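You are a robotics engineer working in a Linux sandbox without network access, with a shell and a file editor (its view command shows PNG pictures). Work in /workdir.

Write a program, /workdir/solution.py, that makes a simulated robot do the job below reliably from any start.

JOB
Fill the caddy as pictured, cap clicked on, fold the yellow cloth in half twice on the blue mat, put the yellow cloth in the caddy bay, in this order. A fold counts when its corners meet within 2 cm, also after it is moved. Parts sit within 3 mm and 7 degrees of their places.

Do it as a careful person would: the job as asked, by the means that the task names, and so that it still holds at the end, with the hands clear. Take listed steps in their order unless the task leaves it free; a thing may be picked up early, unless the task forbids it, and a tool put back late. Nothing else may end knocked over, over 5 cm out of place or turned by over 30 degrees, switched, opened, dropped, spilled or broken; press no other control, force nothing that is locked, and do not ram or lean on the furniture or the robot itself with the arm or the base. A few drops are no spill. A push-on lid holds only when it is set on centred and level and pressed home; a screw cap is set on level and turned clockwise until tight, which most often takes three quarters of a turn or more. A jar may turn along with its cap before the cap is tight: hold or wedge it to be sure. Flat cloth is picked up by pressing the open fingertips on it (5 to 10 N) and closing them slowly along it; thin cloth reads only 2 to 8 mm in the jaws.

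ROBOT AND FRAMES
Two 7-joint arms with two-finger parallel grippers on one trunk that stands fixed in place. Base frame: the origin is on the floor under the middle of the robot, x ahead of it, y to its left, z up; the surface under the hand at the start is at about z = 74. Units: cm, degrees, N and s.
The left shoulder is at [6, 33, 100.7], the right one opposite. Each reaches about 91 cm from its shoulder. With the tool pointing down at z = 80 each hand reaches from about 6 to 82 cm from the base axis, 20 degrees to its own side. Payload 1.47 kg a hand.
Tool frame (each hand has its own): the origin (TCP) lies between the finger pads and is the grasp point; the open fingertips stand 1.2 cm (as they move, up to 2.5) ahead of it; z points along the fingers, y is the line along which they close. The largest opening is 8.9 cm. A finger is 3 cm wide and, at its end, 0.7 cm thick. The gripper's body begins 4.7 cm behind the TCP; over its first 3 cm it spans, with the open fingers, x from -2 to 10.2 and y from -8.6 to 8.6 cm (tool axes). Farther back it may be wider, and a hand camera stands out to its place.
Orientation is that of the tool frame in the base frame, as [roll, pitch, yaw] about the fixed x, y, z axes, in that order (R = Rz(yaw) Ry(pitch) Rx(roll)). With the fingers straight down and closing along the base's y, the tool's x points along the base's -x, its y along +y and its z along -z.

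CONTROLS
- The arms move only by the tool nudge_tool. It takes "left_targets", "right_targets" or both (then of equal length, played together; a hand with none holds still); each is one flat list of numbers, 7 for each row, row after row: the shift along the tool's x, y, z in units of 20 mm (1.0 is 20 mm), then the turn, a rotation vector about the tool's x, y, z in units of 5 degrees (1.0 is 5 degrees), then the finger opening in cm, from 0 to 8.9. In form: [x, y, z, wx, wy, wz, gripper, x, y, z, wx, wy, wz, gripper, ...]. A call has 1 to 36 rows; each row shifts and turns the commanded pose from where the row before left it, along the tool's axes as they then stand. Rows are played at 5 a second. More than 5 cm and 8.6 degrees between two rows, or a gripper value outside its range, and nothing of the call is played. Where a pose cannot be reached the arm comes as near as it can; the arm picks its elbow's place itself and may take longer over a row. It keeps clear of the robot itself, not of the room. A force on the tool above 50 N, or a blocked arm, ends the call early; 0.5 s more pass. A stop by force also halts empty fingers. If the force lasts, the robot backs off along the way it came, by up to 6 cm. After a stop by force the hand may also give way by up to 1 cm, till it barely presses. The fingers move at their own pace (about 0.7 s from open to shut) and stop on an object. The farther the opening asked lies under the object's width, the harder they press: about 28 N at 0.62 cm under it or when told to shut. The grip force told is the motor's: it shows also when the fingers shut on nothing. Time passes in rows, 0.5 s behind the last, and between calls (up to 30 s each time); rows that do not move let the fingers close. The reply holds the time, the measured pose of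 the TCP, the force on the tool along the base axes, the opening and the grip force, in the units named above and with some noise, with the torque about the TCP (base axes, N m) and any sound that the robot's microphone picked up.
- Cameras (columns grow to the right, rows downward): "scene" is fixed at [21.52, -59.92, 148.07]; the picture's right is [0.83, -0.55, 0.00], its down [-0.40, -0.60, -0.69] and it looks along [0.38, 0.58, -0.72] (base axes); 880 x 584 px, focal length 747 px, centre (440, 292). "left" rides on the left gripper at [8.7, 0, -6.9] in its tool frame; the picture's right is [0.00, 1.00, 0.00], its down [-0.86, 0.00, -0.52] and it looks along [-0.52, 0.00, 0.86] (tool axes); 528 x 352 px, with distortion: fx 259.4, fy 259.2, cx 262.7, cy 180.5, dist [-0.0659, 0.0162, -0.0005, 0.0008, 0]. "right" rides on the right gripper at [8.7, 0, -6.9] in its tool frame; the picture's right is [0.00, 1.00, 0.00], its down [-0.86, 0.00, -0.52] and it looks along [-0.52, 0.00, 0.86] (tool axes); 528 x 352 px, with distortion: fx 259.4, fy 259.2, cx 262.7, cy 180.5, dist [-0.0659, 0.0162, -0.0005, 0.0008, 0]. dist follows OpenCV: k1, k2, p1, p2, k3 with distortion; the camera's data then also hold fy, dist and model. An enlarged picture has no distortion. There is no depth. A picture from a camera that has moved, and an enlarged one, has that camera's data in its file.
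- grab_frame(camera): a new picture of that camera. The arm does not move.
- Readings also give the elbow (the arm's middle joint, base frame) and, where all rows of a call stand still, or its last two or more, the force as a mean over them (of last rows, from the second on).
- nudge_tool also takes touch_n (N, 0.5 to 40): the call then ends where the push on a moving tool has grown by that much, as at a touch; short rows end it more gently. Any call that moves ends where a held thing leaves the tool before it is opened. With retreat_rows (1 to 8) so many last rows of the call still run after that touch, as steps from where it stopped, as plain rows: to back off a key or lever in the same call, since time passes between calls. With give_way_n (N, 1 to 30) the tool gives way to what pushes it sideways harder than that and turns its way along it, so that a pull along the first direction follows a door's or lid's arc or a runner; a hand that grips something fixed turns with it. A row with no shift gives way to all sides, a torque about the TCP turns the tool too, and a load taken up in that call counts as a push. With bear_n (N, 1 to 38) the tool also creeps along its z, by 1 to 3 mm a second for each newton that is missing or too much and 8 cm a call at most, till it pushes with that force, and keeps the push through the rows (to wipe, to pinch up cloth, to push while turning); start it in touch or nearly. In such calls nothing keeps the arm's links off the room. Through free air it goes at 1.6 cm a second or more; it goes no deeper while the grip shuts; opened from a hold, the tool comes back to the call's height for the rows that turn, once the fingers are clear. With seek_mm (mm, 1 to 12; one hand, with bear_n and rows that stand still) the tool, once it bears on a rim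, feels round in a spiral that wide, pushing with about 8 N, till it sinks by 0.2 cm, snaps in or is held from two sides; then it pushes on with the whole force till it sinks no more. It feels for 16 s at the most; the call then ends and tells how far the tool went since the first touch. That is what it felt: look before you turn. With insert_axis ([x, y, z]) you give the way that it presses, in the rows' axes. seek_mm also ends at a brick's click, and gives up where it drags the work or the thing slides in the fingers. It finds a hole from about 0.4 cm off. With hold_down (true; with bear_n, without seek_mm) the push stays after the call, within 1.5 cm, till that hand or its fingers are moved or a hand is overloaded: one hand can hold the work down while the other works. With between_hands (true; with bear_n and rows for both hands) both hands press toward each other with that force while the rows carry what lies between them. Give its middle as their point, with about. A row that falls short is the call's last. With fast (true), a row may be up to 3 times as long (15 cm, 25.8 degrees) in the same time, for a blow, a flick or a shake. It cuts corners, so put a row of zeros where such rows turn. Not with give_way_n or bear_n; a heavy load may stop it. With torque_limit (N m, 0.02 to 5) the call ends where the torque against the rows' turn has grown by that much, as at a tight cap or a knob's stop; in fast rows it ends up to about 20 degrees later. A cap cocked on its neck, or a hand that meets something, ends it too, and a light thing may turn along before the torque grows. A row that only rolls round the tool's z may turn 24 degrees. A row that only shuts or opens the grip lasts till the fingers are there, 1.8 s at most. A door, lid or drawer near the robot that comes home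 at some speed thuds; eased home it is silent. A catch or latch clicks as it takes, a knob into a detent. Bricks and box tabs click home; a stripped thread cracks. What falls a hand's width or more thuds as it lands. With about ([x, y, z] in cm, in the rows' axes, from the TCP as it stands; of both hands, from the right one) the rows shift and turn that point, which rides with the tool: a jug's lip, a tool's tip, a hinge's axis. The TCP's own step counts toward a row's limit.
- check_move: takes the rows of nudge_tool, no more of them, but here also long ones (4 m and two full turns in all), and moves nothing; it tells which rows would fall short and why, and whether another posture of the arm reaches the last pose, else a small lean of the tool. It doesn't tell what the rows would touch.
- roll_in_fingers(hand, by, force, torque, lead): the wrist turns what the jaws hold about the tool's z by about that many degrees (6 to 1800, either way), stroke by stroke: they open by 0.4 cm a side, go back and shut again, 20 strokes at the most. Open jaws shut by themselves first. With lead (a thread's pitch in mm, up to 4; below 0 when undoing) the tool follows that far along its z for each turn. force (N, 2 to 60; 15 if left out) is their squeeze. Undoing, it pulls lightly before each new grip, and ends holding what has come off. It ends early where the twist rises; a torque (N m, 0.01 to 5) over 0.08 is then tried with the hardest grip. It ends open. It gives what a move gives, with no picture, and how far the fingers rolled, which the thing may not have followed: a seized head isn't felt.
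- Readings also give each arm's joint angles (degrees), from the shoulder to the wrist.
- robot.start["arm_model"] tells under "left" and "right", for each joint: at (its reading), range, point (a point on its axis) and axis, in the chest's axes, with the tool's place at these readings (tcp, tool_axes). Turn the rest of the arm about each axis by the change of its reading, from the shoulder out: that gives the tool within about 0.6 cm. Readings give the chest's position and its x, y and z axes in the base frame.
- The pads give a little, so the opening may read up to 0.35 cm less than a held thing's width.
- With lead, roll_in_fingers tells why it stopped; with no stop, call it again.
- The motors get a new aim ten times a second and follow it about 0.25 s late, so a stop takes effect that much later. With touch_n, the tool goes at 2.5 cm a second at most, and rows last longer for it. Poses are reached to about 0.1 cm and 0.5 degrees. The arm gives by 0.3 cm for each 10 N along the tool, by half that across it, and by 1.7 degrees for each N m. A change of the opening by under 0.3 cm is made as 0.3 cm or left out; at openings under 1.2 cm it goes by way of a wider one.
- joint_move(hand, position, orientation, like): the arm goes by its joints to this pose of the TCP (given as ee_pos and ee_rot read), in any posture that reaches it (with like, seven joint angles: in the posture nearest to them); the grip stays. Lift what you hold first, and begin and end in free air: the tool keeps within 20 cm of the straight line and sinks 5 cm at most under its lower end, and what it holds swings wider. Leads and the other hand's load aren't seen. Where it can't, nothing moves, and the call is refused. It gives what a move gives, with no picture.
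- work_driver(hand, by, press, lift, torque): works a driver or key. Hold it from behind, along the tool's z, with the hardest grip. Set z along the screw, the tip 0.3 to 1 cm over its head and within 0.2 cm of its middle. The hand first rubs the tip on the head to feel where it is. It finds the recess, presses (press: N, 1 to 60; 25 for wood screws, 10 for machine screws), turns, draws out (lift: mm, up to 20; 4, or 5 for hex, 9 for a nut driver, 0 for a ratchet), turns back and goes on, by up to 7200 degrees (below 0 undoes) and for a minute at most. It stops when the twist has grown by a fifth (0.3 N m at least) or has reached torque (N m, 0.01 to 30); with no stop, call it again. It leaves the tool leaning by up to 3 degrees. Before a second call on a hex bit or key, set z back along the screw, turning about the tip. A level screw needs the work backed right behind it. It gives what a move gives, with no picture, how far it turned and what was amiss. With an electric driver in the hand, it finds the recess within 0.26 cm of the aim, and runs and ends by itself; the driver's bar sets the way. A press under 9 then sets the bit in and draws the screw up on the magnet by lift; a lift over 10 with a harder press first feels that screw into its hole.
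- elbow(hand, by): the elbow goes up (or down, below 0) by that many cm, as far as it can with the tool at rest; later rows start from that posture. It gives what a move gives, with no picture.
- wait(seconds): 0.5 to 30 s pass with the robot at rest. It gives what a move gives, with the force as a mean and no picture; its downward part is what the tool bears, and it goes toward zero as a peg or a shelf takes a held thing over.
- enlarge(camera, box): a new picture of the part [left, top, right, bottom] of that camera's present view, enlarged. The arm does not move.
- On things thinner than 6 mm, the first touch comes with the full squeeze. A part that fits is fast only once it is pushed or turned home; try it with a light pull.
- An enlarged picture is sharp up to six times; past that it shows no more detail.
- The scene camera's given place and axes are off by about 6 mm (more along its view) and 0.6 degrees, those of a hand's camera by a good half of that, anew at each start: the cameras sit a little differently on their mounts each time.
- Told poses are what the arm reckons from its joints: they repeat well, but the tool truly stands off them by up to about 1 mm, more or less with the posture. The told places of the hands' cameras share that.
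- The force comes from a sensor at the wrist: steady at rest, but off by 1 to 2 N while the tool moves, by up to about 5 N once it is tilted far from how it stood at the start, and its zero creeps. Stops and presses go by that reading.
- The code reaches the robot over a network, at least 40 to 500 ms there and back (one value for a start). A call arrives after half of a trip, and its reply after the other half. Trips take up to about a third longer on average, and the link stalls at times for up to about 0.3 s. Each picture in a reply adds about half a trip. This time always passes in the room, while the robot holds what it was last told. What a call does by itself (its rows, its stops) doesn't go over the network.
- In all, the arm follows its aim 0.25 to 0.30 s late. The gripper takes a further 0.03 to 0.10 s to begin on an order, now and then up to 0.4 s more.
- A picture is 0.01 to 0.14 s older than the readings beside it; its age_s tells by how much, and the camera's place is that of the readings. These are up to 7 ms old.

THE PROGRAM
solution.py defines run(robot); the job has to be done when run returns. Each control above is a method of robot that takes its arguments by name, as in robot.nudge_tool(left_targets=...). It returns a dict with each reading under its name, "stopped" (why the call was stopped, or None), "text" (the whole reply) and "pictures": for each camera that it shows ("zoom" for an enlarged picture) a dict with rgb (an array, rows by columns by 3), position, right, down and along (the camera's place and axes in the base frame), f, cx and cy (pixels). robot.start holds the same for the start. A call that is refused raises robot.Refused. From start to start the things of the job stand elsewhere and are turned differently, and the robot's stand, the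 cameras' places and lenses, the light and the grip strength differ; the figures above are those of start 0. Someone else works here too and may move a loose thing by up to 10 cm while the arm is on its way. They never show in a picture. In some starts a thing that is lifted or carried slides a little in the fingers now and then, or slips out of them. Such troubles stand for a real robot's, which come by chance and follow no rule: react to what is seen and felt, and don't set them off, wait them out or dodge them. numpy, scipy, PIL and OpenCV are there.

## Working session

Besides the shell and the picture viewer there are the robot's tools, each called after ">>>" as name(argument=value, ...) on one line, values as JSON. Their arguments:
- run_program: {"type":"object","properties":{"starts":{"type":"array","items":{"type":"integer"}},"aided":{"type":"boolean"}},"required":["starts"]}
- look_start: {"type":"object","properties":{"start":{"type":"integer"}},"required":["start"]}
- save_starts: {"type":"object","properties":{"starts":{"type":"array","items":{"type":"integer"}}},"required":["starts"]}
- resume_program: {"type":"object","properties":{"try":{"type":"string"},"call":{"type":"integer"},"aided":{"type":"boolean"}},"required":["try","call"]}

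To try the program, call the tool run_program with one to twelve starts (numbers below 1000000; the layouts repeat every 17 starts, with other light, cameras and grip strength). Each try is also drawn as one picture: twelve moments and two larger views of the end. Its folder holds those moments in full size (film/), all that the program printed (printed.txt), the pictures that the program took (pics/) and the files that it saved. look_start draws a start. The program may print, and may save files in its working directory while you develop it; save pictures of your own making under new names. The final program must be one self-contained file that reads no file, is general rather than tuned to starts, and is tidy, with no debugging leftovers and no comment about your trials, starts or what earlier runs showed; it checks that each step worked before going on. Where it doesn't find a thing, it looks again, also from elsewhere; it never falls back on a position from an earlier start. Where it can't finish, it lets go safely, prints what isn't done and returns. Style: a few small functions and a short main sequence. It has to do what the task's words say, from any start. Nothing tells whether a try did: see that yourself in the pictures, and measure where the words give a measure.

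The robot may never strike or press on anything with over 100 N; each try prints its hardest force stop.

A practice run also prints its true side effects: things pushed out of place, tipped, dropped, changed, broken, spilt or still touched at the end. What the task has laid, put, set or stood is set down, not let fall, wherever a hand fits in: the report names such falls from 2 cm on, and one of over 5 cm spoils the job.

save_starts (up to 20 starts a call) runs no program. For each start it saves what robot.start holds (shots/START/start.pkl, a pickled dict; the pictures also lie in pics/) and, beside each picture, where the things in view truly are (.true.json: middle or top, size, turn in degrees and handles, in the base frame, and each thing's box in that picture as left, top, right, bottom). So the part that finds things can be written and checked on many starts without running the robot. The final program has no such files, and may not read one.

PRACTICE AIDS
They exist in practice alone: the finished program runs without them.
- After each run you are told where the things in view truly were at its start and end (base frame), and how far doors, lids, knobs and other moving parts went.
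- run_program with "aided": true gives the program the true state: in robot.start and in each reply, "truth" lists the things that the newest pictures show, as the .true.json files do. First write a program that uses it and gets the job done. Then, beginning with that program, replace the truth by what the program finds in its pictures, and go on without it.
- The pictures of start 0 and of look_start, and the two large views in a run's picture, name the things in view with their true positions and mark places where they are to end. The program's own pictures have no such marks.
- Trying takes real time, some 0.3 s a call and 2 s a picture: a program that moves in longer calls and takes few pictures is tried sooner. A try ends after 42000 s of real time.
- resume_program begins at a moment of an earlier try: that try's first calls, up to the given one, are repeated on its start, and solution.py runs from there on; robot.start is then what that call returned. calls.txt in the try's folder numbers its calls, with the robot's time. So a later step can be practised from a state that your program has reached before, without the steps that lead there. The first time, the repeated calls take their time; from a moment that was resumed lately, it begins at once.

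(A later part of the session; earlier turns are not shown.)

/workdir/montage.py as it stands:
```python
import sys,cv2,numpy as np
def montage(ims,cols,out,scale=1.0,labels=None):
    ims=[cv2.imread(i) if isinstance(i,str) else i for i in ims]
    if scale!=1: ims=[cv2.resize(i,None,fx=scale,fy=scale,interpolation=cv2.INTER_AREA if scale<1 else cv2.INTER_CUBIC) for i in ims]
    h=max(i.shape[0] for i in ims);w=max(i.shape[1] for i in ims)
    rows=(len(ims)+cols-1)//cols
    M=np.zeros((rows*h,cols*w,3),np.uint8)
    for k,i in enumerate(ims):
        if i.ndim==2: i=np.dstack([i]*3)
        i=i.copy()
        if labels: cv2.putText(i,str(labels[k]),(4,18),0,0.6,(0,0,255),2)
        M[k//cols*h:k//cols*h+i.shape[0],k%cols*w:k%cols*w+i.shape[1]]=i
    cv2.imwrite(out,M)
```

```bash
cd /workdir; for s in 2 8 11; do echo "=== $s"; cut -c1-330 runs/031_start$s/log.txt | head -70; ls runs/031_start$s/pics | wc -l; done
```

```text
=== 2
SURVEY [ 71.25 -26.67  89.9    0.    -0.  ] {'putty pot': array([ 46.11, -15.13,  74.  ]), 'swab tube': array([ 51.71, -19.09,  74.  ]), 'dust brush': None, 'screen spray': array([ 50.35, -34.95,  74.  ]), 'spray cap': array([ 51.99, -25.35,  74.  ])}
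CAL [ 71.41 -26.8   89.75  -0.04  -0.06   0.08  -0.13  -0.33   0.19   0.1   -0.1 ] 0.9327309236947792
MAT [60.12  7.88] [[60.2, 8.5, 74.1], -90.0, None] [[71.5, -26.7, 75.3], 90.0, 0]
SURVEY [ 71.38 -26.79  89.83  -0.    -0.01] {'putty pot': array([ 46.14, -15.09,  74.  ]), 'swab tube': array([ 51.78, -19.13,  74.  ]), 'dust brush': None, 'screen spray': array([ 50.42, -35.07,  74.  ]), 'spray cap': array([ 52.04, -25.43,  74.  ])}
PLAN putty pot (1.4, Grasp(yaw=4.052658605460696, lean=array([0., 0.]))) (0.5029360722400456, Grasp(yaw=42.949983818657685, lean=array([0., 0.])))
PICK putty pot [ 46.22 -15.17  74.  ] None
  held 4.65 [ 0.07 -0.06  4.9 ] [-0.1 -0.4  0.5]
OVER [ 71.37 -26.82  89.76  -0.06  -0.  ] [[71.5, -26.7, 75.3], 90.0, 0] None [ 61.76 -20.18  93.01]
  down [ 0.05 -0.01 -0.02] [-0.3 -0.2  0.3] stopped in row 6 (right hand): the force on the tool changed by as much as was asked; the commanded pose now lies on the row's line, as far along as the tool got
SEATED putty pot [-0.12 -0.14  0.  ] [ 61.81 -20.19  74.4 ] None 54.5
SURVEY [ 71.32 -26.85  90.09  -0.08  -0.11] {'swab tube': array([ 51.94, -19.21,  74.  ]), 'dust brush': None, 'screen spray': array([ 50.44, -35.11,  74.  ]), 'spray cap': array([ 52.06, -25.43,  74.  ])}
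PLAN swab tube (1.5, Grasp(yaw=46.70600122090123, lean=array([0., 0.]))) (1.4, Grasp(yaw=87.57672152108006, lean=array([0., 0.])))
PICK swab tube [ 51.92 -19.13  74.  ] [[51.9, -19.1, 78.0], 110.0, 0]
  held 2.52 [-0.01 -0.03  6.34] [-0.2  0.1  0.3]
OVER [ 71.34 -26.86  90.04   0.14   0.  ] [[71.4, -26.8, 75.3], 90.0, 0] [[61.7, -25.6, 90.7], 151.0, 0] [ 61.69 -25.58  93.02]
  down [ 0.06 -0.03 -0.03] [-0.4  0.1  0.6] stopped in row 6 (right hand): the force on the tool changed by as much as was asked; the commanded pose now lies on the row's line, as far along as the tool got
SEATED swab tube [0.04 0.02 0.  ] [ 61.75 -25.58  74.42] [[61.9, -25.6, 78.4], 151.0, 0] 82.1
SURVEY [ 71.29 -26.89  90.14   0.09  -0.05] {'dust brush': array([ 51.41, -14.27,  74.  ]), 'screen spray': array([ 50.39, -35.09,  74.  ]), 'spray cap': array([ 52.05, -25.43,  74.  ])}
PLAN dust brush (1.4, Grasp(yaw=52.411472556165386, lean=array([6.1 , 7.92]))) (0.7901325676743032, Grasp(yaw=93.56319301256588, lean=array([-0.62,  9.98])))
PICK dust brush None [[51.7, -14.4, 78.4], -119.0, 0]
  pick failed None
SURVEY [ 71.3  -26.88  90.05  -0.02  -0.11] {'dust brush': array([ 51.5, -14.3,  74. ]), 'screen spray': array([ 50.38, -35.08,  74.  ]), 'spray cap': array([ 52.02, -25.44,  74.  ])}
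PLAN dust brush (1.4, Grasp(yaw=52.34068319899765, lean=array([6.11, 7.92]))) (0.7846814611123432, Grasp(yaw=93.59056651645798, lean=array([-0.63,  9.98])))
PICK dust brush None [[51.7, -14.4, 78.4], -119.0, 0]
  pick failed None
SURVEY [ 71.33 -26.88  90.21  -0.    -0.01] {'dust brush': array([ 51.53, -14.32,  74.  ]), 'screen spray': array([ 50.45, -35.06,  74.  ]), 'spray cap': array([ 52.07, -25.44,  74.  ])}
PLAN dust brush (1.4, Grasp(yaw=52.30404087638953, lean=array([6.11, 7.91]))) (0.792798214690754, Grasp(yaw=93.557658914193, lean=array([-0.62,  9.98])))
PICK dust brush None [[51.7, -14.4, 78.4], -119.0, 0]
  pick failed None
SURVEY [ 71.3  -26.87  90.13  -0.    -0.05] {'dust brush': array([ 51.48, -14.29,  74.  ]), 'screen spray': array([ 50.4 , -35.07,  74.  ]), 'spray cap': array([ 52.06, -25.41,  74.  ])}
PLAN dust brush (1.4, Grasp(yaw=52.3557499456555, lean=array([6.11, 7.92]))) (0.7883584661582159, Grasp(yaw=93.58335620947936, lean=array([-0.63,  9.98])))
PICK dust brush None [[51.7, -14.4, 78.4], -119.0, 0]
  pick failed None
SURVEY [ 71.3  -26.86  90.07   0.    -0.  ] {'dust brush': None, 'screen spray': array([ 50.44, -35.08,  74.  ]), 'spray cap': array([ 52.06, -25.38,  74.  ])}
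SURVEY [ 71.35 -26.86  90.03  -0.05   0.05] {'dust brush': array([ 51.63, -14.38,  74.  ]), 'screen spray': array([ 50.41, -35.04,  74.  ]), 'spray cap': array([ 52.07, -25.38,  74.  ])}
PLAN dust brush (1.4, Grasp(yaw=52.19714040362024, lean=array([6.13, 7.9 ]))) (0.7829094423967617, Grasp(yaw=93.61186258713337, lean=array([-0.63,  9.98])))
PICK dust brush None [[51.7, -14.4, 78.4], -119.0, 0]
  pick failed None
52
=== 8
SURVEY [  74.27  -17.23 -172.24   -0.     -0.  ] {'putty pot': array([ 58.79, -19.03,  74.  ]), 'swab tube': array([ 53.43, -40.09,  74.  ]), 'dust brush': array([ 56.53, -28.99,  74.  ]), 'screen spray': array([ 59.89, -42.09,  74.  ]), 'spray cap': array([ 62.99, -15.91,  74.1 ])}
CAL [  74.45  -17.45 -172.06   -0.47   -1.42    0.1     0.12   -0.47   -0.22   -0.16    0.02] 0.8845381526104418
MAT [69.88  2.88] [[70.2, 3.5, 74.1], -90.0, None] [[74.5, -17.4, 75.4], -172.0, 1]
SURVEY [  74.45  -17.44 -172.08   -0.01   -1.61] {'putty pot': array([ 58.83, -19.24,  74.  ]), 'swab tube': array([ 53.39, -40.56,  74.  ]), 'dust brush': array([ 56.51, -29.3 ,  74.  ]), 'screen spray': array([ 60.01, -42.56,  74.  ]), 'spray cap': array([ 63.09, -15.76,  74.1 ])}
PLAN putty pot (1.5, Grasp(yaw=44.597487041143424, lean=array([0., 0.]))) (0.4471246895047174, Grasp(yaw=34.65789121521135, lean=array([0., 0.])))
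PICK putty pot [ 58.85 -19.3   74.  ] None
  held 4.64 [-0.01 -0.01  4.86] [ 0.1 -0.4  0.3]
OVER [  74.38  -17.48 -172.04   -0.     -0.91] [[74.5, -17.4, 75.4], -172.0, 1] None [ 69.34 -27.88  93.05]
  down [ 0.09 -0.01  0.02] [-0.7 -0.2  0.7] stopped in row 6 (right hand): the force on the tool changed by as much as was asked; the commanded pose now lies on the row's line, as far along as the tool got
SEATED putty pot [ 0.   -0.02  0.  ] [ 69.18 -27.89  74.43] None 50.9
SURVEY [  74.42  -17.48 -172.14    0.03   -1.45] {'swab tube': array([ 53.42, -40.58,  74.  ]), 'dust brush': array([ 56.56, -29.32,  74.  ]), 'screen spray': array([ 59.98, -42.54,  74.  ]), 'spray cap': array([ 53.62, -15.94,  74.1 ])}
PLAN swab tube (1.35, Grasp(yaw=20.918138940012003, lean=array([14.01,  5.36]))) (1.33, Grasp(yaw=24.879327261345615, lean=array([13.61,  6.31])))
PICK swab tube [ 53.44 -40.54  74.  ] [[53.4, -40.6, 78.0], -23.0, 0]
  held 2.52 [ 0.01 -0.01  6.3 ] [-0.1  0.4 -0.3]
OVER [  74.41  -17.44 -172.2    -0.     -1.11] [[74.4, -17.4, 75.4], -172.0, 1] [[74.4, -27.1, 90.7], -19.0, 0] [ 74.52 -27.19  93.07]
  down [ 0.12 -0.02  0.01] [-0.9 -0.1  4.5] None
SEATED swab tube [-0.1  -0.16  0.  ] [ 74.44 -27.12  74.44] [[74.4, -27.2, 78.4], -20.0, 1] 75.9
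SURVEY [  74.42  -17.46 -172.34   -0.     -1.4 ] {'dust brush': array([ 56.52, -29.32,  74.  ]), 'screen spray': array([ 60.02, -42.58,  74.  ]), 'spray cap': array([ 63.1 , -15.98,  74.1 ])}
PLAN dust brush (1.35, Grasp(yaw=34.162086917278046, lean=array([12.41,  8.42]))) (-0.19, Grasp(yaw=15.043872568639753, lean=array([14.49,  3.89])))
PICK dust brush [ 56.58 -29.26  74.  ] [[56.6, -29.3, 78.4], -128.0, 0]
  held 2.04 [-0.05  0.01  5.57] [-0.1 -0.7 -0.5]
OVER [  74.37  -17.39 -172.24   -0.     -1.08] [[74.4, -17.4, 75.4], -172.0, 1] [[78.4, -26.6, 91.2], -152.0, 0] [ 78.36 -26.67  93.24]
  down [0.12 0.01 0.68] [ 0.4 -0.7  0.1] stopped in row 6 (right hand): the force on the tool changed by as much as was asked; the commanded pose now lies on the row's line, as far along as the tool got
SEATED dust brush None [ 78.26 -26.54  74.44] [[78.3, -26.6, 78.9], -152.0, 1] 100.0
SURVEY [  74.45  -17.45 -172.3    -0.     -1.61] {'screen spray': array([ 60.11, -42.39,  74.  ]), 'spray cap': array([ 63.15, -16.03,  74.1 ])}
PLAN screen spray (1.25, Grasp(yaw=20.15322736930642, lean=array([23.47,  8.61]))) (0.07613153792734867, Grasp(yaw=5.207090755269795, lean=array([24.9 ,  2.27])))
PICK screen spray [ 60.09 -42.43  74.  ] [[60.0, -42.5, 79.3], 134.0, 0]
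  held 3.41 [-0.03  0.    6.79] [ 0.5 -0.1 -0.6]
OVER [  74.43  -17.44 -172.38   -0.04   -1.49] [[74.4, -17.4, 75.4], -172.0, 1] [[82.7, -26.0, 91.6], 120.0, 1] [ 82.71 -26.02  93.12]
  down [ 0.04 -0.02  0.02] [ 0.   0.2 -0.1] stopped in row 6 (right hand): the force on the tool changed by as much as was asked; the commanded pose now lies on the row's line, as far along as the tool got
SEATED screen spray [0.08 0.04 0.  ] [ 82.76 -26.    74.46] [[82.8, -26.1, 79.8], 119.0, 1] 127.2
SURVEY [  74.42  -17.46 -172.34    0.     -1.45] {'spray cap': array([ 63.14, -16.06,  74.1 ])}
PLAN spray cap (0.47955221406894444, Grasp(yaw=96.50780939817095, lean=array([-2.83, 24.84]))) (1.19, Grasp(yaw=5.19562525700116, lean=array([24.9 ,  2.26])))
PICK spray cap [ 62.8  -14.98  74.1 ] [[83.0, -37.7, 75.4], 76.0, 0]
  held 1.64 [ 0.04 -0.02  3.4 ] [ 2.6 -1.1  2.6]
  pick failed None
SURVEY [  73.68  -17.27 -170.71    0.08   -1.7 ] {'spray cap': array([ 53.7 , -15.73,  74.1 ])}
PLAN spray cap (1.25, Grasp(yaw=49.90110742073854, lean=array([16.1 , 19.12]))) (1.21, Grasp(yaw=15.553112737171404, lean=array([24.08,  6.7 ])))
PICK spray cap None [[83.0, -37.7, 75.4], 76.0, 0]
  pick failed None
SURVEY [  73.65  -17.28 -170.68   -0.02   -1.26] {'spray cap': array([ 53.65, -15.84,  74.1 ])}
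PLAN spray cap (1.25, Grasp(yaw=49.80807128727956, lean=array([16.13, 19.1 ]))) (1.21, Grasp(yaw=15.554169862928191, lean=array([24.08,  6.7 ])))
PICK spray cap None [[83.0, -37.7, 75.4], 76.0, 0]
  pick failed None
SURVEY [  73.66  -17.29 -170.68    0.35   -1.45] {'spray cap': array([ 53.68, -15.91,  74.1 ])}
PLAN spray cap (1.25, Grasp(yaw=49.717777525909256, lean=array([16.16, 19.07]))) (1.21, Grasp(yaw=15.542386501673509, lean=array([24.09,  6.7 ])))
PICK spray cap None [[83.0, -37.7, 75.4], 76.0, 0]
  pick failed None
SURVEY [  73.69  -17.31 -170.64    0.48   -1.63] {'spray cap': array([ 53.65, -15.83,  74.1 ])}
PLAN spray cap (1.25, Grasp(yaw=49.82138356264161, lean=array([16.13, 19.1 ]))) (1.21, Grasp(yaw=15.533797431880807, lean=array([24.09,  6.7 ])))
PICK spray cap None [[83.0, -37.7, 75.4], 76.0, 0]
  pick failed None
66
=== 11
SURVEY [  70.67  -31.75 -179.93    0.      0.  ] {'putty pot': array([ 54.53, -21.17,  74.  ]), 'swab tube': array([ 53.01, -27.63,  74.  ]), 'dust brush': array([ 55.81, -31.99,  74.  ]), 'screen spray': array([ 62.37, -43.35,  74.  ]), 'spray cap': array([ 54.65, -37.21,  74.  ])}
CAL [  71.19  -31.75 -180.1    -0.27   -0.77   -0.28   -0.45   -0.39    0.09   -0.25   -0.34] 0.3604417670682731
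SURVEY [  70.69  -31.77 -179.81    0.      0.  ] {'putty pot': array([ 54.47, -21.17,  74.  ]), 'swab tube': array([ 52.95, -27.63,  74.  ]), 'dust brush': array([ 55.71, -32.03,  74.  ]), 'screen spray': array([ 62.37, -43.21,  74.  ]), 'spray cap': array([ 54.61, -37.25,  74.  ])}
CAL [  71.22  -31.77 -180.33   -0.15   -0.85   -0.26   -0.42   -0.38    0.     -0.16   -0.52] 0.3604417670682731
SURVEY [  70.68  -31.76 -179.8     0.01   -0.  ] {'putty pot': array([ 54.5, -21.2,  74. ]), 'swab tube': array([ 52.96, -27.62,  74.  ]), 'dust brush': array([ 55.74, -32.02,  74.  ]), 'screen spray': array([ 62.32, -43.34,  74.  ]), 'spray cap': array([ 54.58, -37.26,  74.  ])}
CAL [  71.21  -31.75 -180.19   -0.19   -0.61   -0.33   -0.43   -0.36   -0.01   -0.33   -0.45] 0.3634538152610442
30
```

```bash
cd /workdir; grep -il click runs/031_start*/log.txt; for s in 0 3 16; do echo "== $s"; grep -iE "press|click|sound|heard" runs/031_start$s/log.txt | cut -c1-200 | head -20; done; cat dev/lib3.py dev/lib5.py
```

```text
== 0
  press [47.35 -1.27 86.13] [-0.5 -0.7  8.8] time: 181.9
  press [47.5  -1.2  85.73] [-1.6 -2.4 17.2] time: 183.4
heard: snap
  press [47.54 -1.21 85.4 ] [-1.7 -2.1 18. ] time: 184.6
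== 3
  press [ 57.28 -11.78  85.93] [-2.3 -2.   9.3] time: 162.8
heard: snap
  press [ 57.52 -11.63  85.81] [-5.5 -1.7 22.6] time: 164.6
  press [ 57.53 -11.58  85.72] [-6.  -1.7 22.8] time: 165.6
== 16
  press [60.16  3.73 85.9 ] [-0.7  0.   4.5] time: 151.2
heard: snap
  press [60.36  3.87 85.91] [-4.4 -2.8 20.9] time: 153.1
  press [60.39  3.87 85.91] [-4.2 -2.5 20.6] time: 154.0
H=['left','right']; Z=A(0,0); L=29.5
S3={h:P(SH[h],100.7) for h in H}
def wd(b,h): return b.last[h+'_gripper_width']
def leaned(h,p,axis=None,base=Z):
    d=unit(p[:2]-SH[h]); axis=d if axis is None else axis*np.sign(axis@d)
    for t in range(0,41):
        lean=base+axis*t
        if np.linalg.norm(p-24*orient(0,lean)[:,2]-S3[h])<=69: break
    return lean
def tcp(q,lean,z,w=3): return P(q,z)-orient(0,lean)[:,2]*tip(w)+A(0,0,1.5*np.sin(np.radians(np.linalg.norm(lean))))
def pinch(b,spots,w0,force=7,z0=81):
    multi(b,{h:[W(p=tcp(q,lean,z0),yaw=yaw,g=w0,lean=lean),W(p=tcp(q,lean,75.2)),W(p=tcp(q,lean,74.35))] for h,(q,yaw,lean) in spots.items()})
    t0=b.last['time']
    multi(b,{h:[W()]*4 for h in spots},bear_n=force)
    for h in spots: b.show(h,'   bear %.1fs'%(b.last['time']-t0))
    t0=b.last['time']
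    multi(b,{h:[W(g=0)] for h in spots})
    for h in spots: b.show(h,'   shut %.1fs'%(b.last['time']-t0))
    return min(wd(b,h) for h in spots)>0.1
def letgo(b,hands,g=3,up=83): multi(b,{h:[W(g=g),W(z=b.pos(h)[2]+2.5),W(z=up)] for h in hands},step=3)
def caddy_edge(cad,x0,x1):
    a=cad['yaw']; u,v=head(a),head(a+90); c=np.array(cad['centre'][:2])
    pts=np.array([c+u*9.8*s+v*13.3*t for s in np.linspace(-1,1,21) for t in np.linspace(-1,1,21)])
    pts=pts[(pts[:,0]>x0)&(pts[:,0]<x1)]
    return pts[:,1].max() if len(pts) else -99
def slide(b,h,q,goal,yaw):
    lean=leaned(h,P(q,77)); b.go(h,W(p=tcp(q,lean,84),yaw=yaw,g=1.2,lean=lean),W(p=tcp(q,lean,76)),W(p=tcp(q,lean,74.5)))
    b.show(h,'   press')
    b.go(h,W(),W(),W(),W(xy=goal),step=3,bear_n=4); b.show(h,'   slid')
    b.go(h,W(z=82))
def lift_lay(b,cl,cr,n,x0,yr,ar=1.8):
    e=unit(cl-cr); ql=cl-1.8*e+2.5*n; qr=cr+ar*e+2.5*n
    if not pinch(b,{'left':(ql,ang(e),leaned('left',P(ql,80),e)),'right':(qr,ang(e),leaned('right',P(qr,80),e))},4.0):
        letgo(b,H); return False
    half=np.linalg.norm(ql-qr)/2; y=yr+L/2+(ar-1.8)/2
    def w(h,x,z,half):
        p=A(x,y+half*(1 if h=='left' else -1),z); return W(p=p,yaw=90,lean=leaned(h,p,A(1,0)))
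    multi(b,{h:[W(z=84),w(h,x0+3,105,half)] for h in H},step=3.5); b.cloth('lifted')
    if b.last['stopped']: letgo(b,H); return False
    multi(b,{h:[w(h,x0+3,105,half+2.5)] for h in H},step=0.4,touch_n=1.5); b.cloth('stretched')
    half=(b.pos('left')[1]-b.pos('right')[1])/2-0.4
    multi(b,{h:[w(h,x0-3,102.5,half),w(h,x0+20,87,half),w(h,x0+24.5,77.8,half)] for h in H},step=2.5); b.cloth('laid')
    multi(b,{h:[W(g=2),W(xy=b.pos(h)[:2]+A(1,0),g=4,z=78.5),W(z=84)] for h in H},step=3)
    return True
def view(b,q,z,park):
    p=P(q,z); b.both([W(p=p,yaw=0,g=8.9,lean=leaned('left',p,A(1,0)))],[park]); b.pic('left')
def flatten(b,m,cad,rounds):
    c=b.cloth(); cen=np.array(b.truth('yellow cloth')['centre'])
    yr=max(m[1]-17,caddy_edge(cad,0,200)+3.5); x0=max(m[0]-18.5,32)
    b.home('left',A(m[0]-10,30,100),-90); b.home('right',A(m[0]-15,-28,102),50)
    d=unit((cen-c[2])[:2]); slide(b,'left',c[2][:2]+d*3,A(x0+4,yr+3),ang(-d))
    park=W(p=A(x0,yr-18,100),lean=Z)
    view(b,A(x0+18,yr+15),104,park); c=b.cloth('dragged')[:,:2]; stamp(b,'dragged')
    for i in range(2):
        if lift_lay(b,c[3],c[2],perp(unit(c[3]-c[2])),x0,yr,4.2): break
        c=b.cloth()[:,:2]
    else: return
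    view(b,A(x0+22,yr+15),104,park); c=b.cloth('flat')[:,:2]; stamp(b,'flat'); nl,nr,fr,fl=c
    sq=abs(wrap(ang(nl-nr)-90-ang(fl-nl+fr-nr))); print('shear',round(sq,1))
    if rounds>1 or sq>2.5:
        if not lift_lay(b,nl,nr,-perp(unit(nl-nr)),x0,yr): return
        view(b,A(x0+22,yr+15),104,park); c=b.cloth('flat2')[:,:2]; stamp(b,'flat2'); fl,fr,nr,nl=c
        print('shear',round(abs(wrap(ang(nl-nr)-90-ang(fl-nl+fr-nr))),1))
    return x0,nl,nr,fr,fl
def fold1(b,m,cad,x0,nl,nr,fr,fl,w0=4.0,off=0):
    dl=unit(fl-nl); dr=unit(fr-nr); e=perp(unit(dl+dr))
    ql=nl+dl*(L/2+off)-e*1.6; qr=nr+dr*(L/2+off)+e*1.6; x0+=2
    if not pinch(b,{'left':(ql,ang(dl)+90,leaned('left',P(ql,82),e)),'right':(qr,ang(dr)+90,leaned('right',P(qr,82),e))},w0): return
    print('F1 widths',wd(b,'left'),wd(b,'right')); half=np.linalg.norm(ql-qr)/2+0.3
    y=max(m[1]-18,caddy_edge(cad,x0-1,x0+22)+1.5)+L/2
    def w(h,x,z):
        p=A(x,y+half*(1 if h=='left' else -1),z); return W(p=p,yaw=90,lean=leaned(h,p,A(1,0)))
    multi(b,{h:[W(p=b.pos(h)+A(0,0,14),lean=leaned(h,b.pos(h)+A(0,0,14),A(1,0))),w(h,x0+19.5,91)] for h in H},step=2.5); b.cloth('hanging')
    multi(b,{h:[w(h,x0+18.5,89.7),w(h,x0+6,82.5),w(h,x0+0.5,77.4)] for h in H},step=2)
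    multi(b,{h:[W(g=2),W(xy=b.pos(h)[:2]+A(-0.8,0),g=3.5,z=78.5),W(z=84)] for h in H},step=3)
    view(b,A(x0+16,y),100,W(p=A(x0,y-26,100),yaw=170)); c=b.cloth('FOLD1'); print('GAPS1',c[0]-c[3],c[1]-c[2]); stamp(b,'fold1')
    return c[:,:2]
def tips(q,u,w,th,z):
    "TCP and lean for the inner pad edge at q (height z); u points from the edge into the cloth"
    lean=u*th; zt=orient(0,lean)[:,2]; yt=A(*(u*np.cos(np.radians(th))),np.sin(np.radians(th)))
    return P(q,z)-yt*w/2-zt*tip(w),lean
def doze(b,h,q,u,yaw,thick,out=1.0,force=22,extra=0.3,d=4.8,pics=1):
    q=q+u*d; w0=d+out
    th=lambda w: np.degrees(np.arctan(thick/(w+0.7)))+extra
    p,l=tips(q,u,w0,th(w0),74.1+thick)
    b.go(h,W(p=p+A(0,0,10),lean=l,yaw=yaw,g=w0),W(p=p+A(0,0,1)),W(p=p+A(0,0,-0.1)))
    b.go(h,*[W()]*4,bear_n=force); b.show(h,'   bear'); dz=b.pos(h)[2]-p[2]; print('dz',dz,'torque',b.last[h+'_wrist_torque'])
    if pics: zoom(b,h)
    ways=[]
    for w in np.r_[np.arange(w0-0.5,1.2,-0.5),0]:
        p,l=tips(q,u,max(w,0.8),th(max(w,1.4)),74.1+thick); ways.append(W(p=p+A(0,0,dz-0.03*force),lean=l,g=w))
    if pics>1:
        k=len(ways)-3; b.go(h,*ways[:k]); ways=ways[k:]; b.show(h,'   half'); print('torque',b.last[h+'_wrist_torque']); zoom(b,h)
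    b.go(h,*ways,W(),W()); b.show(h,'   shut'); b.cloth()
    if pics: zoom(b,h)
def fold2c(b,c,side=7.4,back=2.6,high=7.5,**kw):
    l=(c[0]+c[3])/2; r=(c[1]+c[2])/2; e=unit(l-r); n=-perp(e); h='left'
    doze(b,h,l-n*side,-e,ang(n),0.26,**kw); p=b.pos(h); r=r-n*side; z=p[2]-0.2
    end=r+e*back; mid=(p[:2]+end)/2
    b.go(h,W(z=z+1),W(p=P(p[:2]-e*3,z+4.5),lean=Z),W(p=P(mid+e*2,z+high)),W(p=P(mid-e*2,z+high)),step=2); b.cloth('top'); zoom(b,h)
    b.go(h,W(p=P(end+e*3,z+4)),W(p=P(end,z+1.0)),step=2); print('LAID2',rel(b.cloth('laid'),-e)); b.show(h); zoom(b,h)
    b.go(h,W(g=2),W(g=2.6),W(),W()); zoom(b,h)
    b.go(h,W(xy=end-e*1.5),W(xy=end-e*2.5,z=z+3),W(z=z+10),step=1.5)
    b.go(h,W(p=P(r+e*5+n*6,95),g=8.9)); b.pic(h); c=b.cloth('FOLD2'); print('GAPS2',rel(c,-e),b.truth('yellow cloth')['corners']); stamp(b,'fold2')
    return c[:,:2],e
def transfer2(b,cad,bay,c,e,side=7.4,**kw):
    b.go('left',W(p=A(40,40,100))); h='right'; n=-perp(e)
    q=c.mean(0)-n*side
    b.go(h,W(p=P(q,95),yaw=ang(n),lean=Z))
    doze(b,h,q,e,ang(n),0.52,**kw); p=b.pos(h)
    bc=np.array(bay['top'][:2]); d=unit(bc-np.array(cad['centre'][:2]))
    u=min([d,perp(d),-perp(d)],key=lambda v:v[1]+0.3*v[0]); yaw=wrap(ang(u)+90)
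    def w(s,z): p=P(bc+u*s,z); return W(p=p,yaw=yaw,lean=leaned(h,p))
    b.go(h,W(z=p[2]+1),W(p=p+P(e*3,7),lean=Z),W(p=p+P(e*8,14)),W(z=103),step=2.5); b.cloth('hanging'); b.show(h,'   hang'); zoom(b,h)
    b.go(h,w(-6.5,103),w(-6.5,90),step=3); b.cloth('over'); zoom(b,h)
    b.go(h,w(-5,87),w(0,82.5),w(3.5,79.5),w(5.2,77.9),step=2); print('LAID3',rel(b.cloth('laid'),u))
    b.go(h,W(g=2),W(g=3.5),W(z=84),step=2.5)
    p=P(bc+head(yaw)*5,96); b.go(h,W(p=p,g=8.9,lean=leaned(h,p))); b.pic(h); c=b.cloth('BAY'); print('GAPS3',rel(c,u),b.truth('yellow cloth')['corners']); stamp(b,'bay')
```

```bash
cd /workdir; ls runs/031_start2/pics | head -60; ls runs/031_start11/pics | head -12; cat dev/vis.py dev/lastn.sh dev/mon.py; cat tmp/t1.py | head -50
```

```text
000_left.json
000_left.png
000_right.json
000_right.png
000_scene.json
000_scene.png
006_right.json
006_right.png
009_right.json
009_right.png
011_right.json
011_right.png
014_right.json
014_right.png
017_right.json
017_right.png
021_right.json
021_right.png
028_right.json
028_right.png
035_right.json
035_right.png
037_right.json
037_right.png
041_right.json
041_right.png
049_right.json
049_right.png
055_right.json
055_right.png
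058_right.json
058_right.png
062_right.json
062_right.png
065_right.json
065_right.png
069_right.json
069_right.png
073_right.json
073_right.png
077_right.json
077_right.png
080_right.json
080_right.png
084_right.json
084_right.png
087_right.json
087_right.png
090_right.json
090_right.png
093_right.json
093_right.png
000_left.json
000_left.png
000_right.json
000_right.png
000_scene.json
000_scene.png
006_right.json
006_right.png
009_right.json
009_right.png
011_right.json
011_right.png
import cv2, numpy as np, pickle, json
def loadpic(path):
    p=json.load(open(path+'.json')); p={k:(np.array(v) if isinstance(v,list) else v) for k,v in p.items()}
    p['rgb']=cv2.imread(path+'.png')[...,::-1].copy(); return p
def project(pic,P):
    P=np.asarray(P,float); d=P-pic['position']
    z=d@pic['along']; x=d@pic['right']/z; y=d@pic['down']/z
    if 'dist' in pic:
        k1,k2,p1,p2,k3=pic['dist']; r2=x*x+y*y; g=1+k1*r2+k2*r2*r2+k3*r2**3
        x,y=x*g+2*p1*x*y+p2*(r2+2*x*x), y*g+p1*(r2+2*y*y)+2*p2*x*y
    return np.stack([pic['cx']+pic['f']*x,pic['cy']+pic.get('fy',pic['f'])*y],-1)
def topview(pic,c,half,z,res):
    "far (+x) is up, +y is left"
    n=int(2*half*res); a=half-(np.arange(n)+0.5)/res
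    X,Y=np.meshgrid(c[0]+a,c[1]+a,indexing='ij')
    uv=project(pic,np.stack([X,Y,np.full_like(X,z)],-1)).astype(np.float32)
    return cv2.remap(pic['rgb'],uv[...,0],uv[...,1],cv2.INTER_LINEAR)
def truth(i):
    T={}
    for c in ['scene','left','right']:
        for t in json.load(open(f'/workdir/shots/{i}/pics/000_{c}.true.json'))['things']: T[t['name']]=t
    return T
#!/bin/bash
# usage: lastn.sh N cols [width]
cd /workdir; d=$(ls -d runs/* | tail -1); echo $d; grep -v "slow" $d/log.txt | cut -c1-${3:-190}; python3 -c "
import sys; sys.path.insert(0,'/workdir')
from montage import montage; import glob,cv2
f=[x for x in sorted(glob.glob('$d/pics/*.png')) if '/000_' not in x][-$1:]
montage([cv2.resize(cv2.imread(x),(396,264)) for x in f],$2,'/workdir/tmp/m.png',1)"
import sys,glob; sys.path.insert(0,'/workdir')
from montage import montage
# usage: mon.py run starts idxs cam cols scale
run=sys.argv[1]; starts=sys.argv[2].split(','); idx=[int(i) for i in sys.argv[3].split(',')]; cam=sys.argv[4]
ims=[];lab=[]
for s in starts:
    fs=sorted(f for f in glob.glob(f'/workdir/runs/{run}_start{s}/pics/*_{cam}.png') if '/000_' not in f)
    for i in idx:
        if -len(fs)<=i<len(fs): ims.append(fs[i]); lab.append(s+':'+fs[i].split('/')[-1][:-4])
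montage(ims,int(sys.argv[5]),'/workdir/tmp/m.png',float(sys.argv[6]),lab)
import sys,time; sys.path.insert(0,'/workdir/dev')
from vis import loadpic,truth
exec(open('/workdir/src/a_core.py').read()+open('/workdir/src/b_find.py').read())
np.set_printoptions(precision=2,suppress=True)
S=lambda n,m=np.zeros(6):Shot(loadpic('/workdir/runs/030_start0/pics/'+n),m)
t=time.time(); s=S('016_right'); c=find_caddy(s); print(c,time.time()-t)
shots=[S(n) for n in('016_right','009_right','013_right')]; t=time.time(); v,sh=fit_caddy(shots,c,np.zeros(6)); print(v,sh,time.time()-t)
for n in('000_right','005_right','009_right','013_right','016_right','020_right','023_right','026_right'):
    s=S(n,v[5:]); t=time.time(); print(n,fit_caddy([s],v[:5]),[find_part(s,p,grid(c,32,0.3,74)) for p in(*SOCKETED,CAP)],round(time.time()-t,1))
for k in range(0):
    T=truth(k); s=Shot(loadpic(f'/workdir/shots/{k}/pics/000_right'),np.zeros(6)); l=Shot(loadpic(f'/workdir/shots/{k}/pics/000_left'),np.zeros(6))
    m=find_mat([s,l]); print(k,T['white caddy']['foot_top_z'],None if m is None else m-T['blue mat']['top'][:2])
```

```bash
cd /workdir; python3 -c "
from montage import montage
montage(['runs/031_start2/pics/058_right.png','runs/031_start2/pics/062_right.png','runs/031_start11/pics/006_right.png','runs/031_start11/pics/009_right.png','runs/031_start11/pics/011_right.png','runs/031_start11/pics/014_right.png'],2,'tmp/m.png',1.4)"
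```

```text
(no output)
```

View /workdir/tmp/m.png

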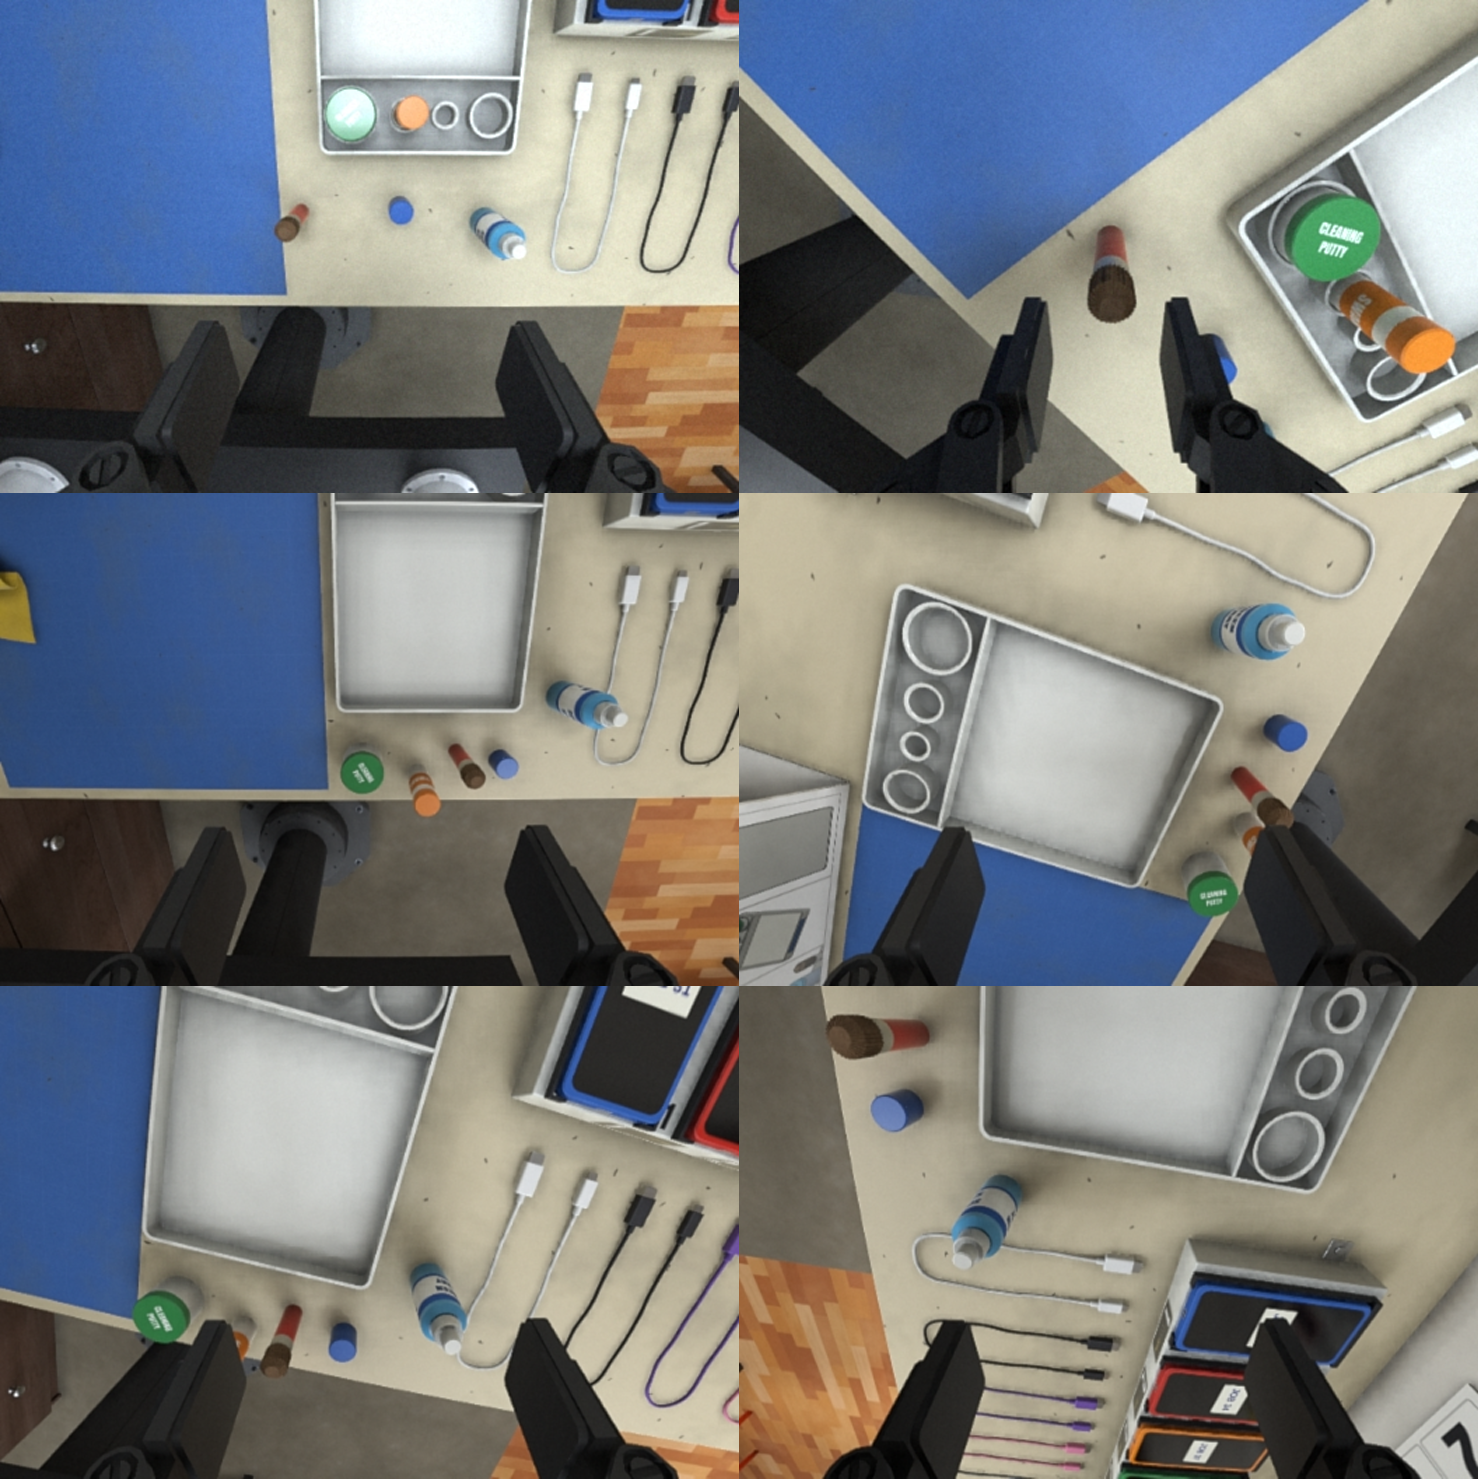

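```bash
cd /workdir; python3 -c "
from montage import montage
montage([f'shots/{k}/pics/000_scene.png' for k in (2,8,11,15)],2,'tmp/m.png',0.95)"; python3 dev/tab.py | cut -c1-220
```

```text
0 mat [55.2, 13.5] -90.0 cad [55.7, -9.9] 7.0 bay [56.1, -13.3] L 68 R 54
1 mat [50.2, 8.5] -90.0 cad [51.6, -12.5] 175.0 bay [51.8, -9.0] L 62 R 52
2 mat [60.2, 8.5] -90.0 cad [71.5, -26.7] 90.0 bay [75.0, -26.7] L 91 R 69
3 mat [45.2, 13.5] -90.0 cad [47.9, -19.4] -88.0 bay [44.4, -19.5] L 65 R 41
4 mat [60.2, 8.5] -90.0 cad [64.4, -28.7] 97.0 bay [67.9, -28.3] L 87 R 62
5 mat [60.2, 18.5] -90.0 cad [64.8, -13.2] -93.0 bay [61.3, -13.0] L 72 R 59
6 mat [60.2, 8.5] -90.0 cad [66.6, -19.5] -169.0 bay [65.9, -16.1] L 77 R 62
7 mat [55.2, 13.5] -90.0 cad [57.5, -23.6] 90.0 bay [61.0, -23.6] L 79 R 56
8 mat [70.2, 3.5] -90.0 cad [74.5, -17.4] -172.0 bay [74.0, -13.9] L 83 R 71
9 mat [50.2, 13.5] -90.0 cad [53.7, -9.4] 176.0 bay [53.9, -5.9] L 62 R 55
10 mat [55.2, 18.5] -90.0 cad [59.7, -13.3] -90.0 bay [56.2, -13.3] L 68 R 54
11 mat [70.2, 3.5] -90.0 cad [74.7, -28.3] -90.0 bay [71.2, -28.3] L 89 R 65
12 mat [60.2, 8.5] -90.0 cad [63.4, -15.2] -14.0 bay [62.5, -18.6] L 77 R 58
13 mat [60.2, 8.5] -90.0 cad [65.5, -16.8] -175.0 bay [65.2, -13.3] L 75 R 62
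14 mat [70.2, 13.5] -90.0 cad [74.7, -18.3] -90.0 bay [71.2, -18.3] L 83 R 67
15 mat [60.2, 13.5] -90.0 cad [65.8, -14.7] 13.0 bay [66.6, -18.1] L 79 R 62
16 mat [60.2, 18.5] -90.0 cad [67.2, -6.1] -1.0 bay [67.1, -9.6] L 74 R 65
```

View /workdir/tmp/m.png

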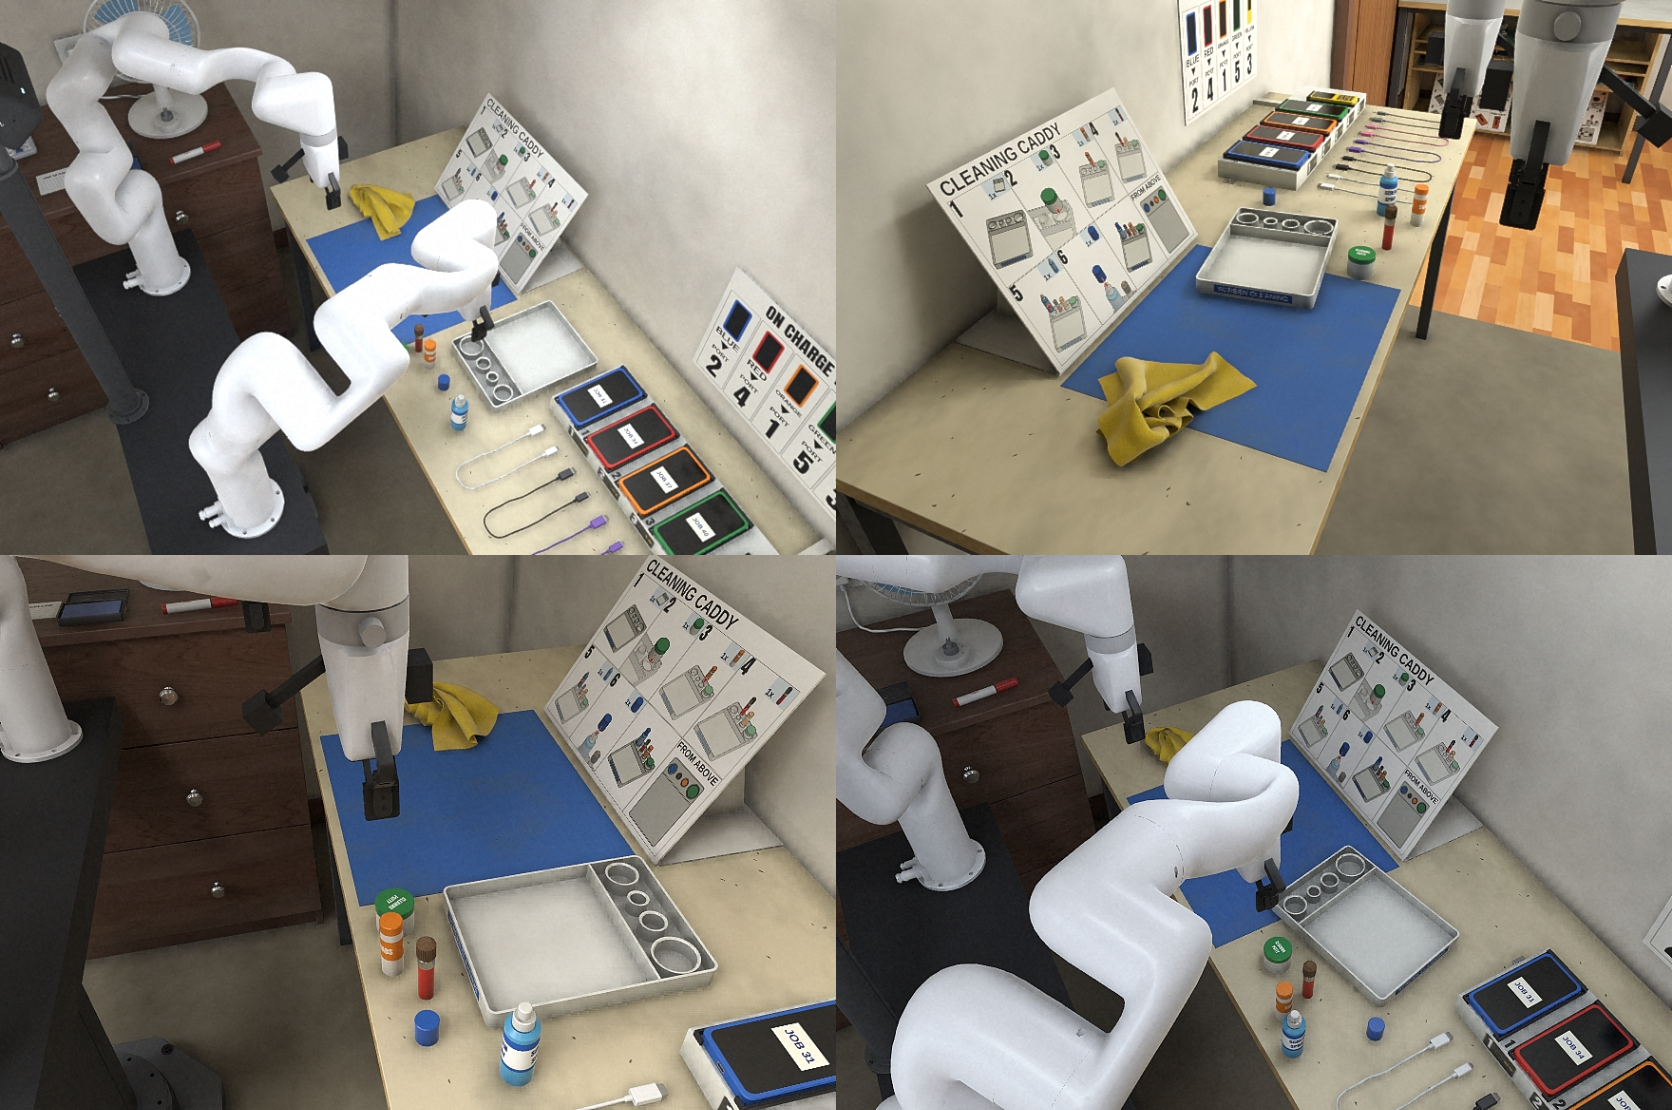

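```bash
cd /workdir; ls runs | tr '\n' ' '; echo; for r in 014 022; do for d in runs/${r}_*; do echo $d $(ls $d/pics | grep png | tr '\n' ' '); done; done
```

```text
002_start1 003_start1 005_start10 005_start3 005_start5 006_start1 006_start10 006_start14 006_start3 006_start5 006_start8 007_start10 008_start1 008_start10 008_start14 008_start3 009_start3 010_start10 011_start0 011_start1 011_start10 011_start14 011_start2 011_start3 011_start5 011_start8 012_start0 012_start10 012_start14 012_start16 012_start2 012_start3 012_start8 012_start9 013_start0 013_start10 013_start14 013_start16 013_start2 013_start3 013_start8 013_start9 014_start0 014_start10 014_start14 014_start16 014_start2 014_start3 014_start8 014_start9 015_start8 016_start16 017_start16 018_start16 019_start16 020_start16 021_start16 022_start0 022_start10 022_start12 022_start14 022_start16 022_start2 022_start3 022_start5 022_start8 022_start9 023_start16 024_start16 025_start16 026_start16 027_start8 028_start8 029_start8 030_start0 031_start0 031_start11 031_start16 031_start2 031_start3 031_start8 
runs/014_start0 000_left.png 000_right.png 000_scene.png 010_left.png
runs/014_start10 000_left.png 000_right.png 000_scene.png 010_left.png
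runs/014_start14 000_left.png 000_right.png 000_scene.png 009_left.png 028_left.png 041_left.png 052_left.png 061_scene.png 067_left.png
runs/014_start16 000_left.png 000_right.png 000_scene.png 009_left.png 028_left.png 041_left.png 053_left.png 062_scene.png 068_left.png 076_scene.png 082_right.png
runs/014_start2 000_left.png 000_right.png 000_scene.png 010_left.png
runs/014_start3 000_left.png 000_right.png 000_scene.png 010_left.png
runs/014_start8 000_left.png 000_right.png 000_scene.png 009_left.png 021_left.png 034_left.png 046_left.png 055_scene.png 061_left.png 070_scene.png 076_right.png
runs/014_start9 000_left.png 000_right.png 000_scene.png 010_left.png 028_left.png 040_left.png 052_left.png 061_scene.png 067_left.png 076_scene.png 082_right.png
runs/022_start0 000_left.png 000_right.png 000_scene.png 010_left.png 022_left.png 035_left.png 047_left.png 055_zoom.png 058_zoom.png 064_left.png 072_zoom.png 079_right.png
runs/022_start10 000_left.png 000_right.png 000_scene.png 010_left.png 022_left.png 034_left.png 046_left.png 055_zoom.png 059_zoom.png 065_left.png 074_zoom.png 080_right.png
runs/022_start12 000_left.png 000_right.png 000_scene.png 010_left.png 024_left.png 037_left.png 049_left.png 057_zoom.png
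runs/022_start14 000_left.png 000_right.png 000_scene.png 009_left.png 021_left.png 033_left.png 044_left.png 052_zoom.png
runs/022_start16 000_left.png 000_right.png 000_scene.png 009_left.png 023_left.png 035_left.png 046_left.png 054_zoom.png
runs/022_start2 000_left.png 000_right.png 000_scene.png 010_left.png 022_left.png
runs/022_start3 000_left.png 000_right.png 000_scene.png 010_left.png 022_left.png 035_left.png 047_left.png 054_zoom.png
runs/022_start5 000_left.png 000_right.png 000_scene.png 009_left.png 021_left.png 033_left.png 044_left.png 051_zoom.png 055_zoom.png 062_left.png 070_zoom.png 076_right.png
runs/022_start8 000_left.png 000_right.png 000_scene.png 009_left.png 023_left.png 035_left.png 047_left.png 054_zoom.png 058_zoom.png 065_left.png 073_zoom.png 079_right.png
runs/022_start9 000_left.png 000_right.png 000_scene.png 010_left.png 022_left.png 035_left.png 046_left.png 055_zoom.png
```

```bash
cd /workdir; python3 -c "
from montage import montage; import glob,cv2
ims=[];lab=[]
for s in (0,10,12,14,16,2,3,5,8,9):
    f=sorted(glob.glob(f'runs/022_start{s}/pics/*_left.png'))[:5]
    f+= [f[-1]]*(5-len(f))
    ims+=[cv2.resize(cv2.imread(x)[:264,66:462],(330,220)) for x in f]; lab+=[str(s)]*5
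montage(ims[:25],5,'tmp/m.png',1,lab[:25]); montage(ims[25:],5,'tmp/m2.png',1,lab[25:])"
```

```text
(no output)
```

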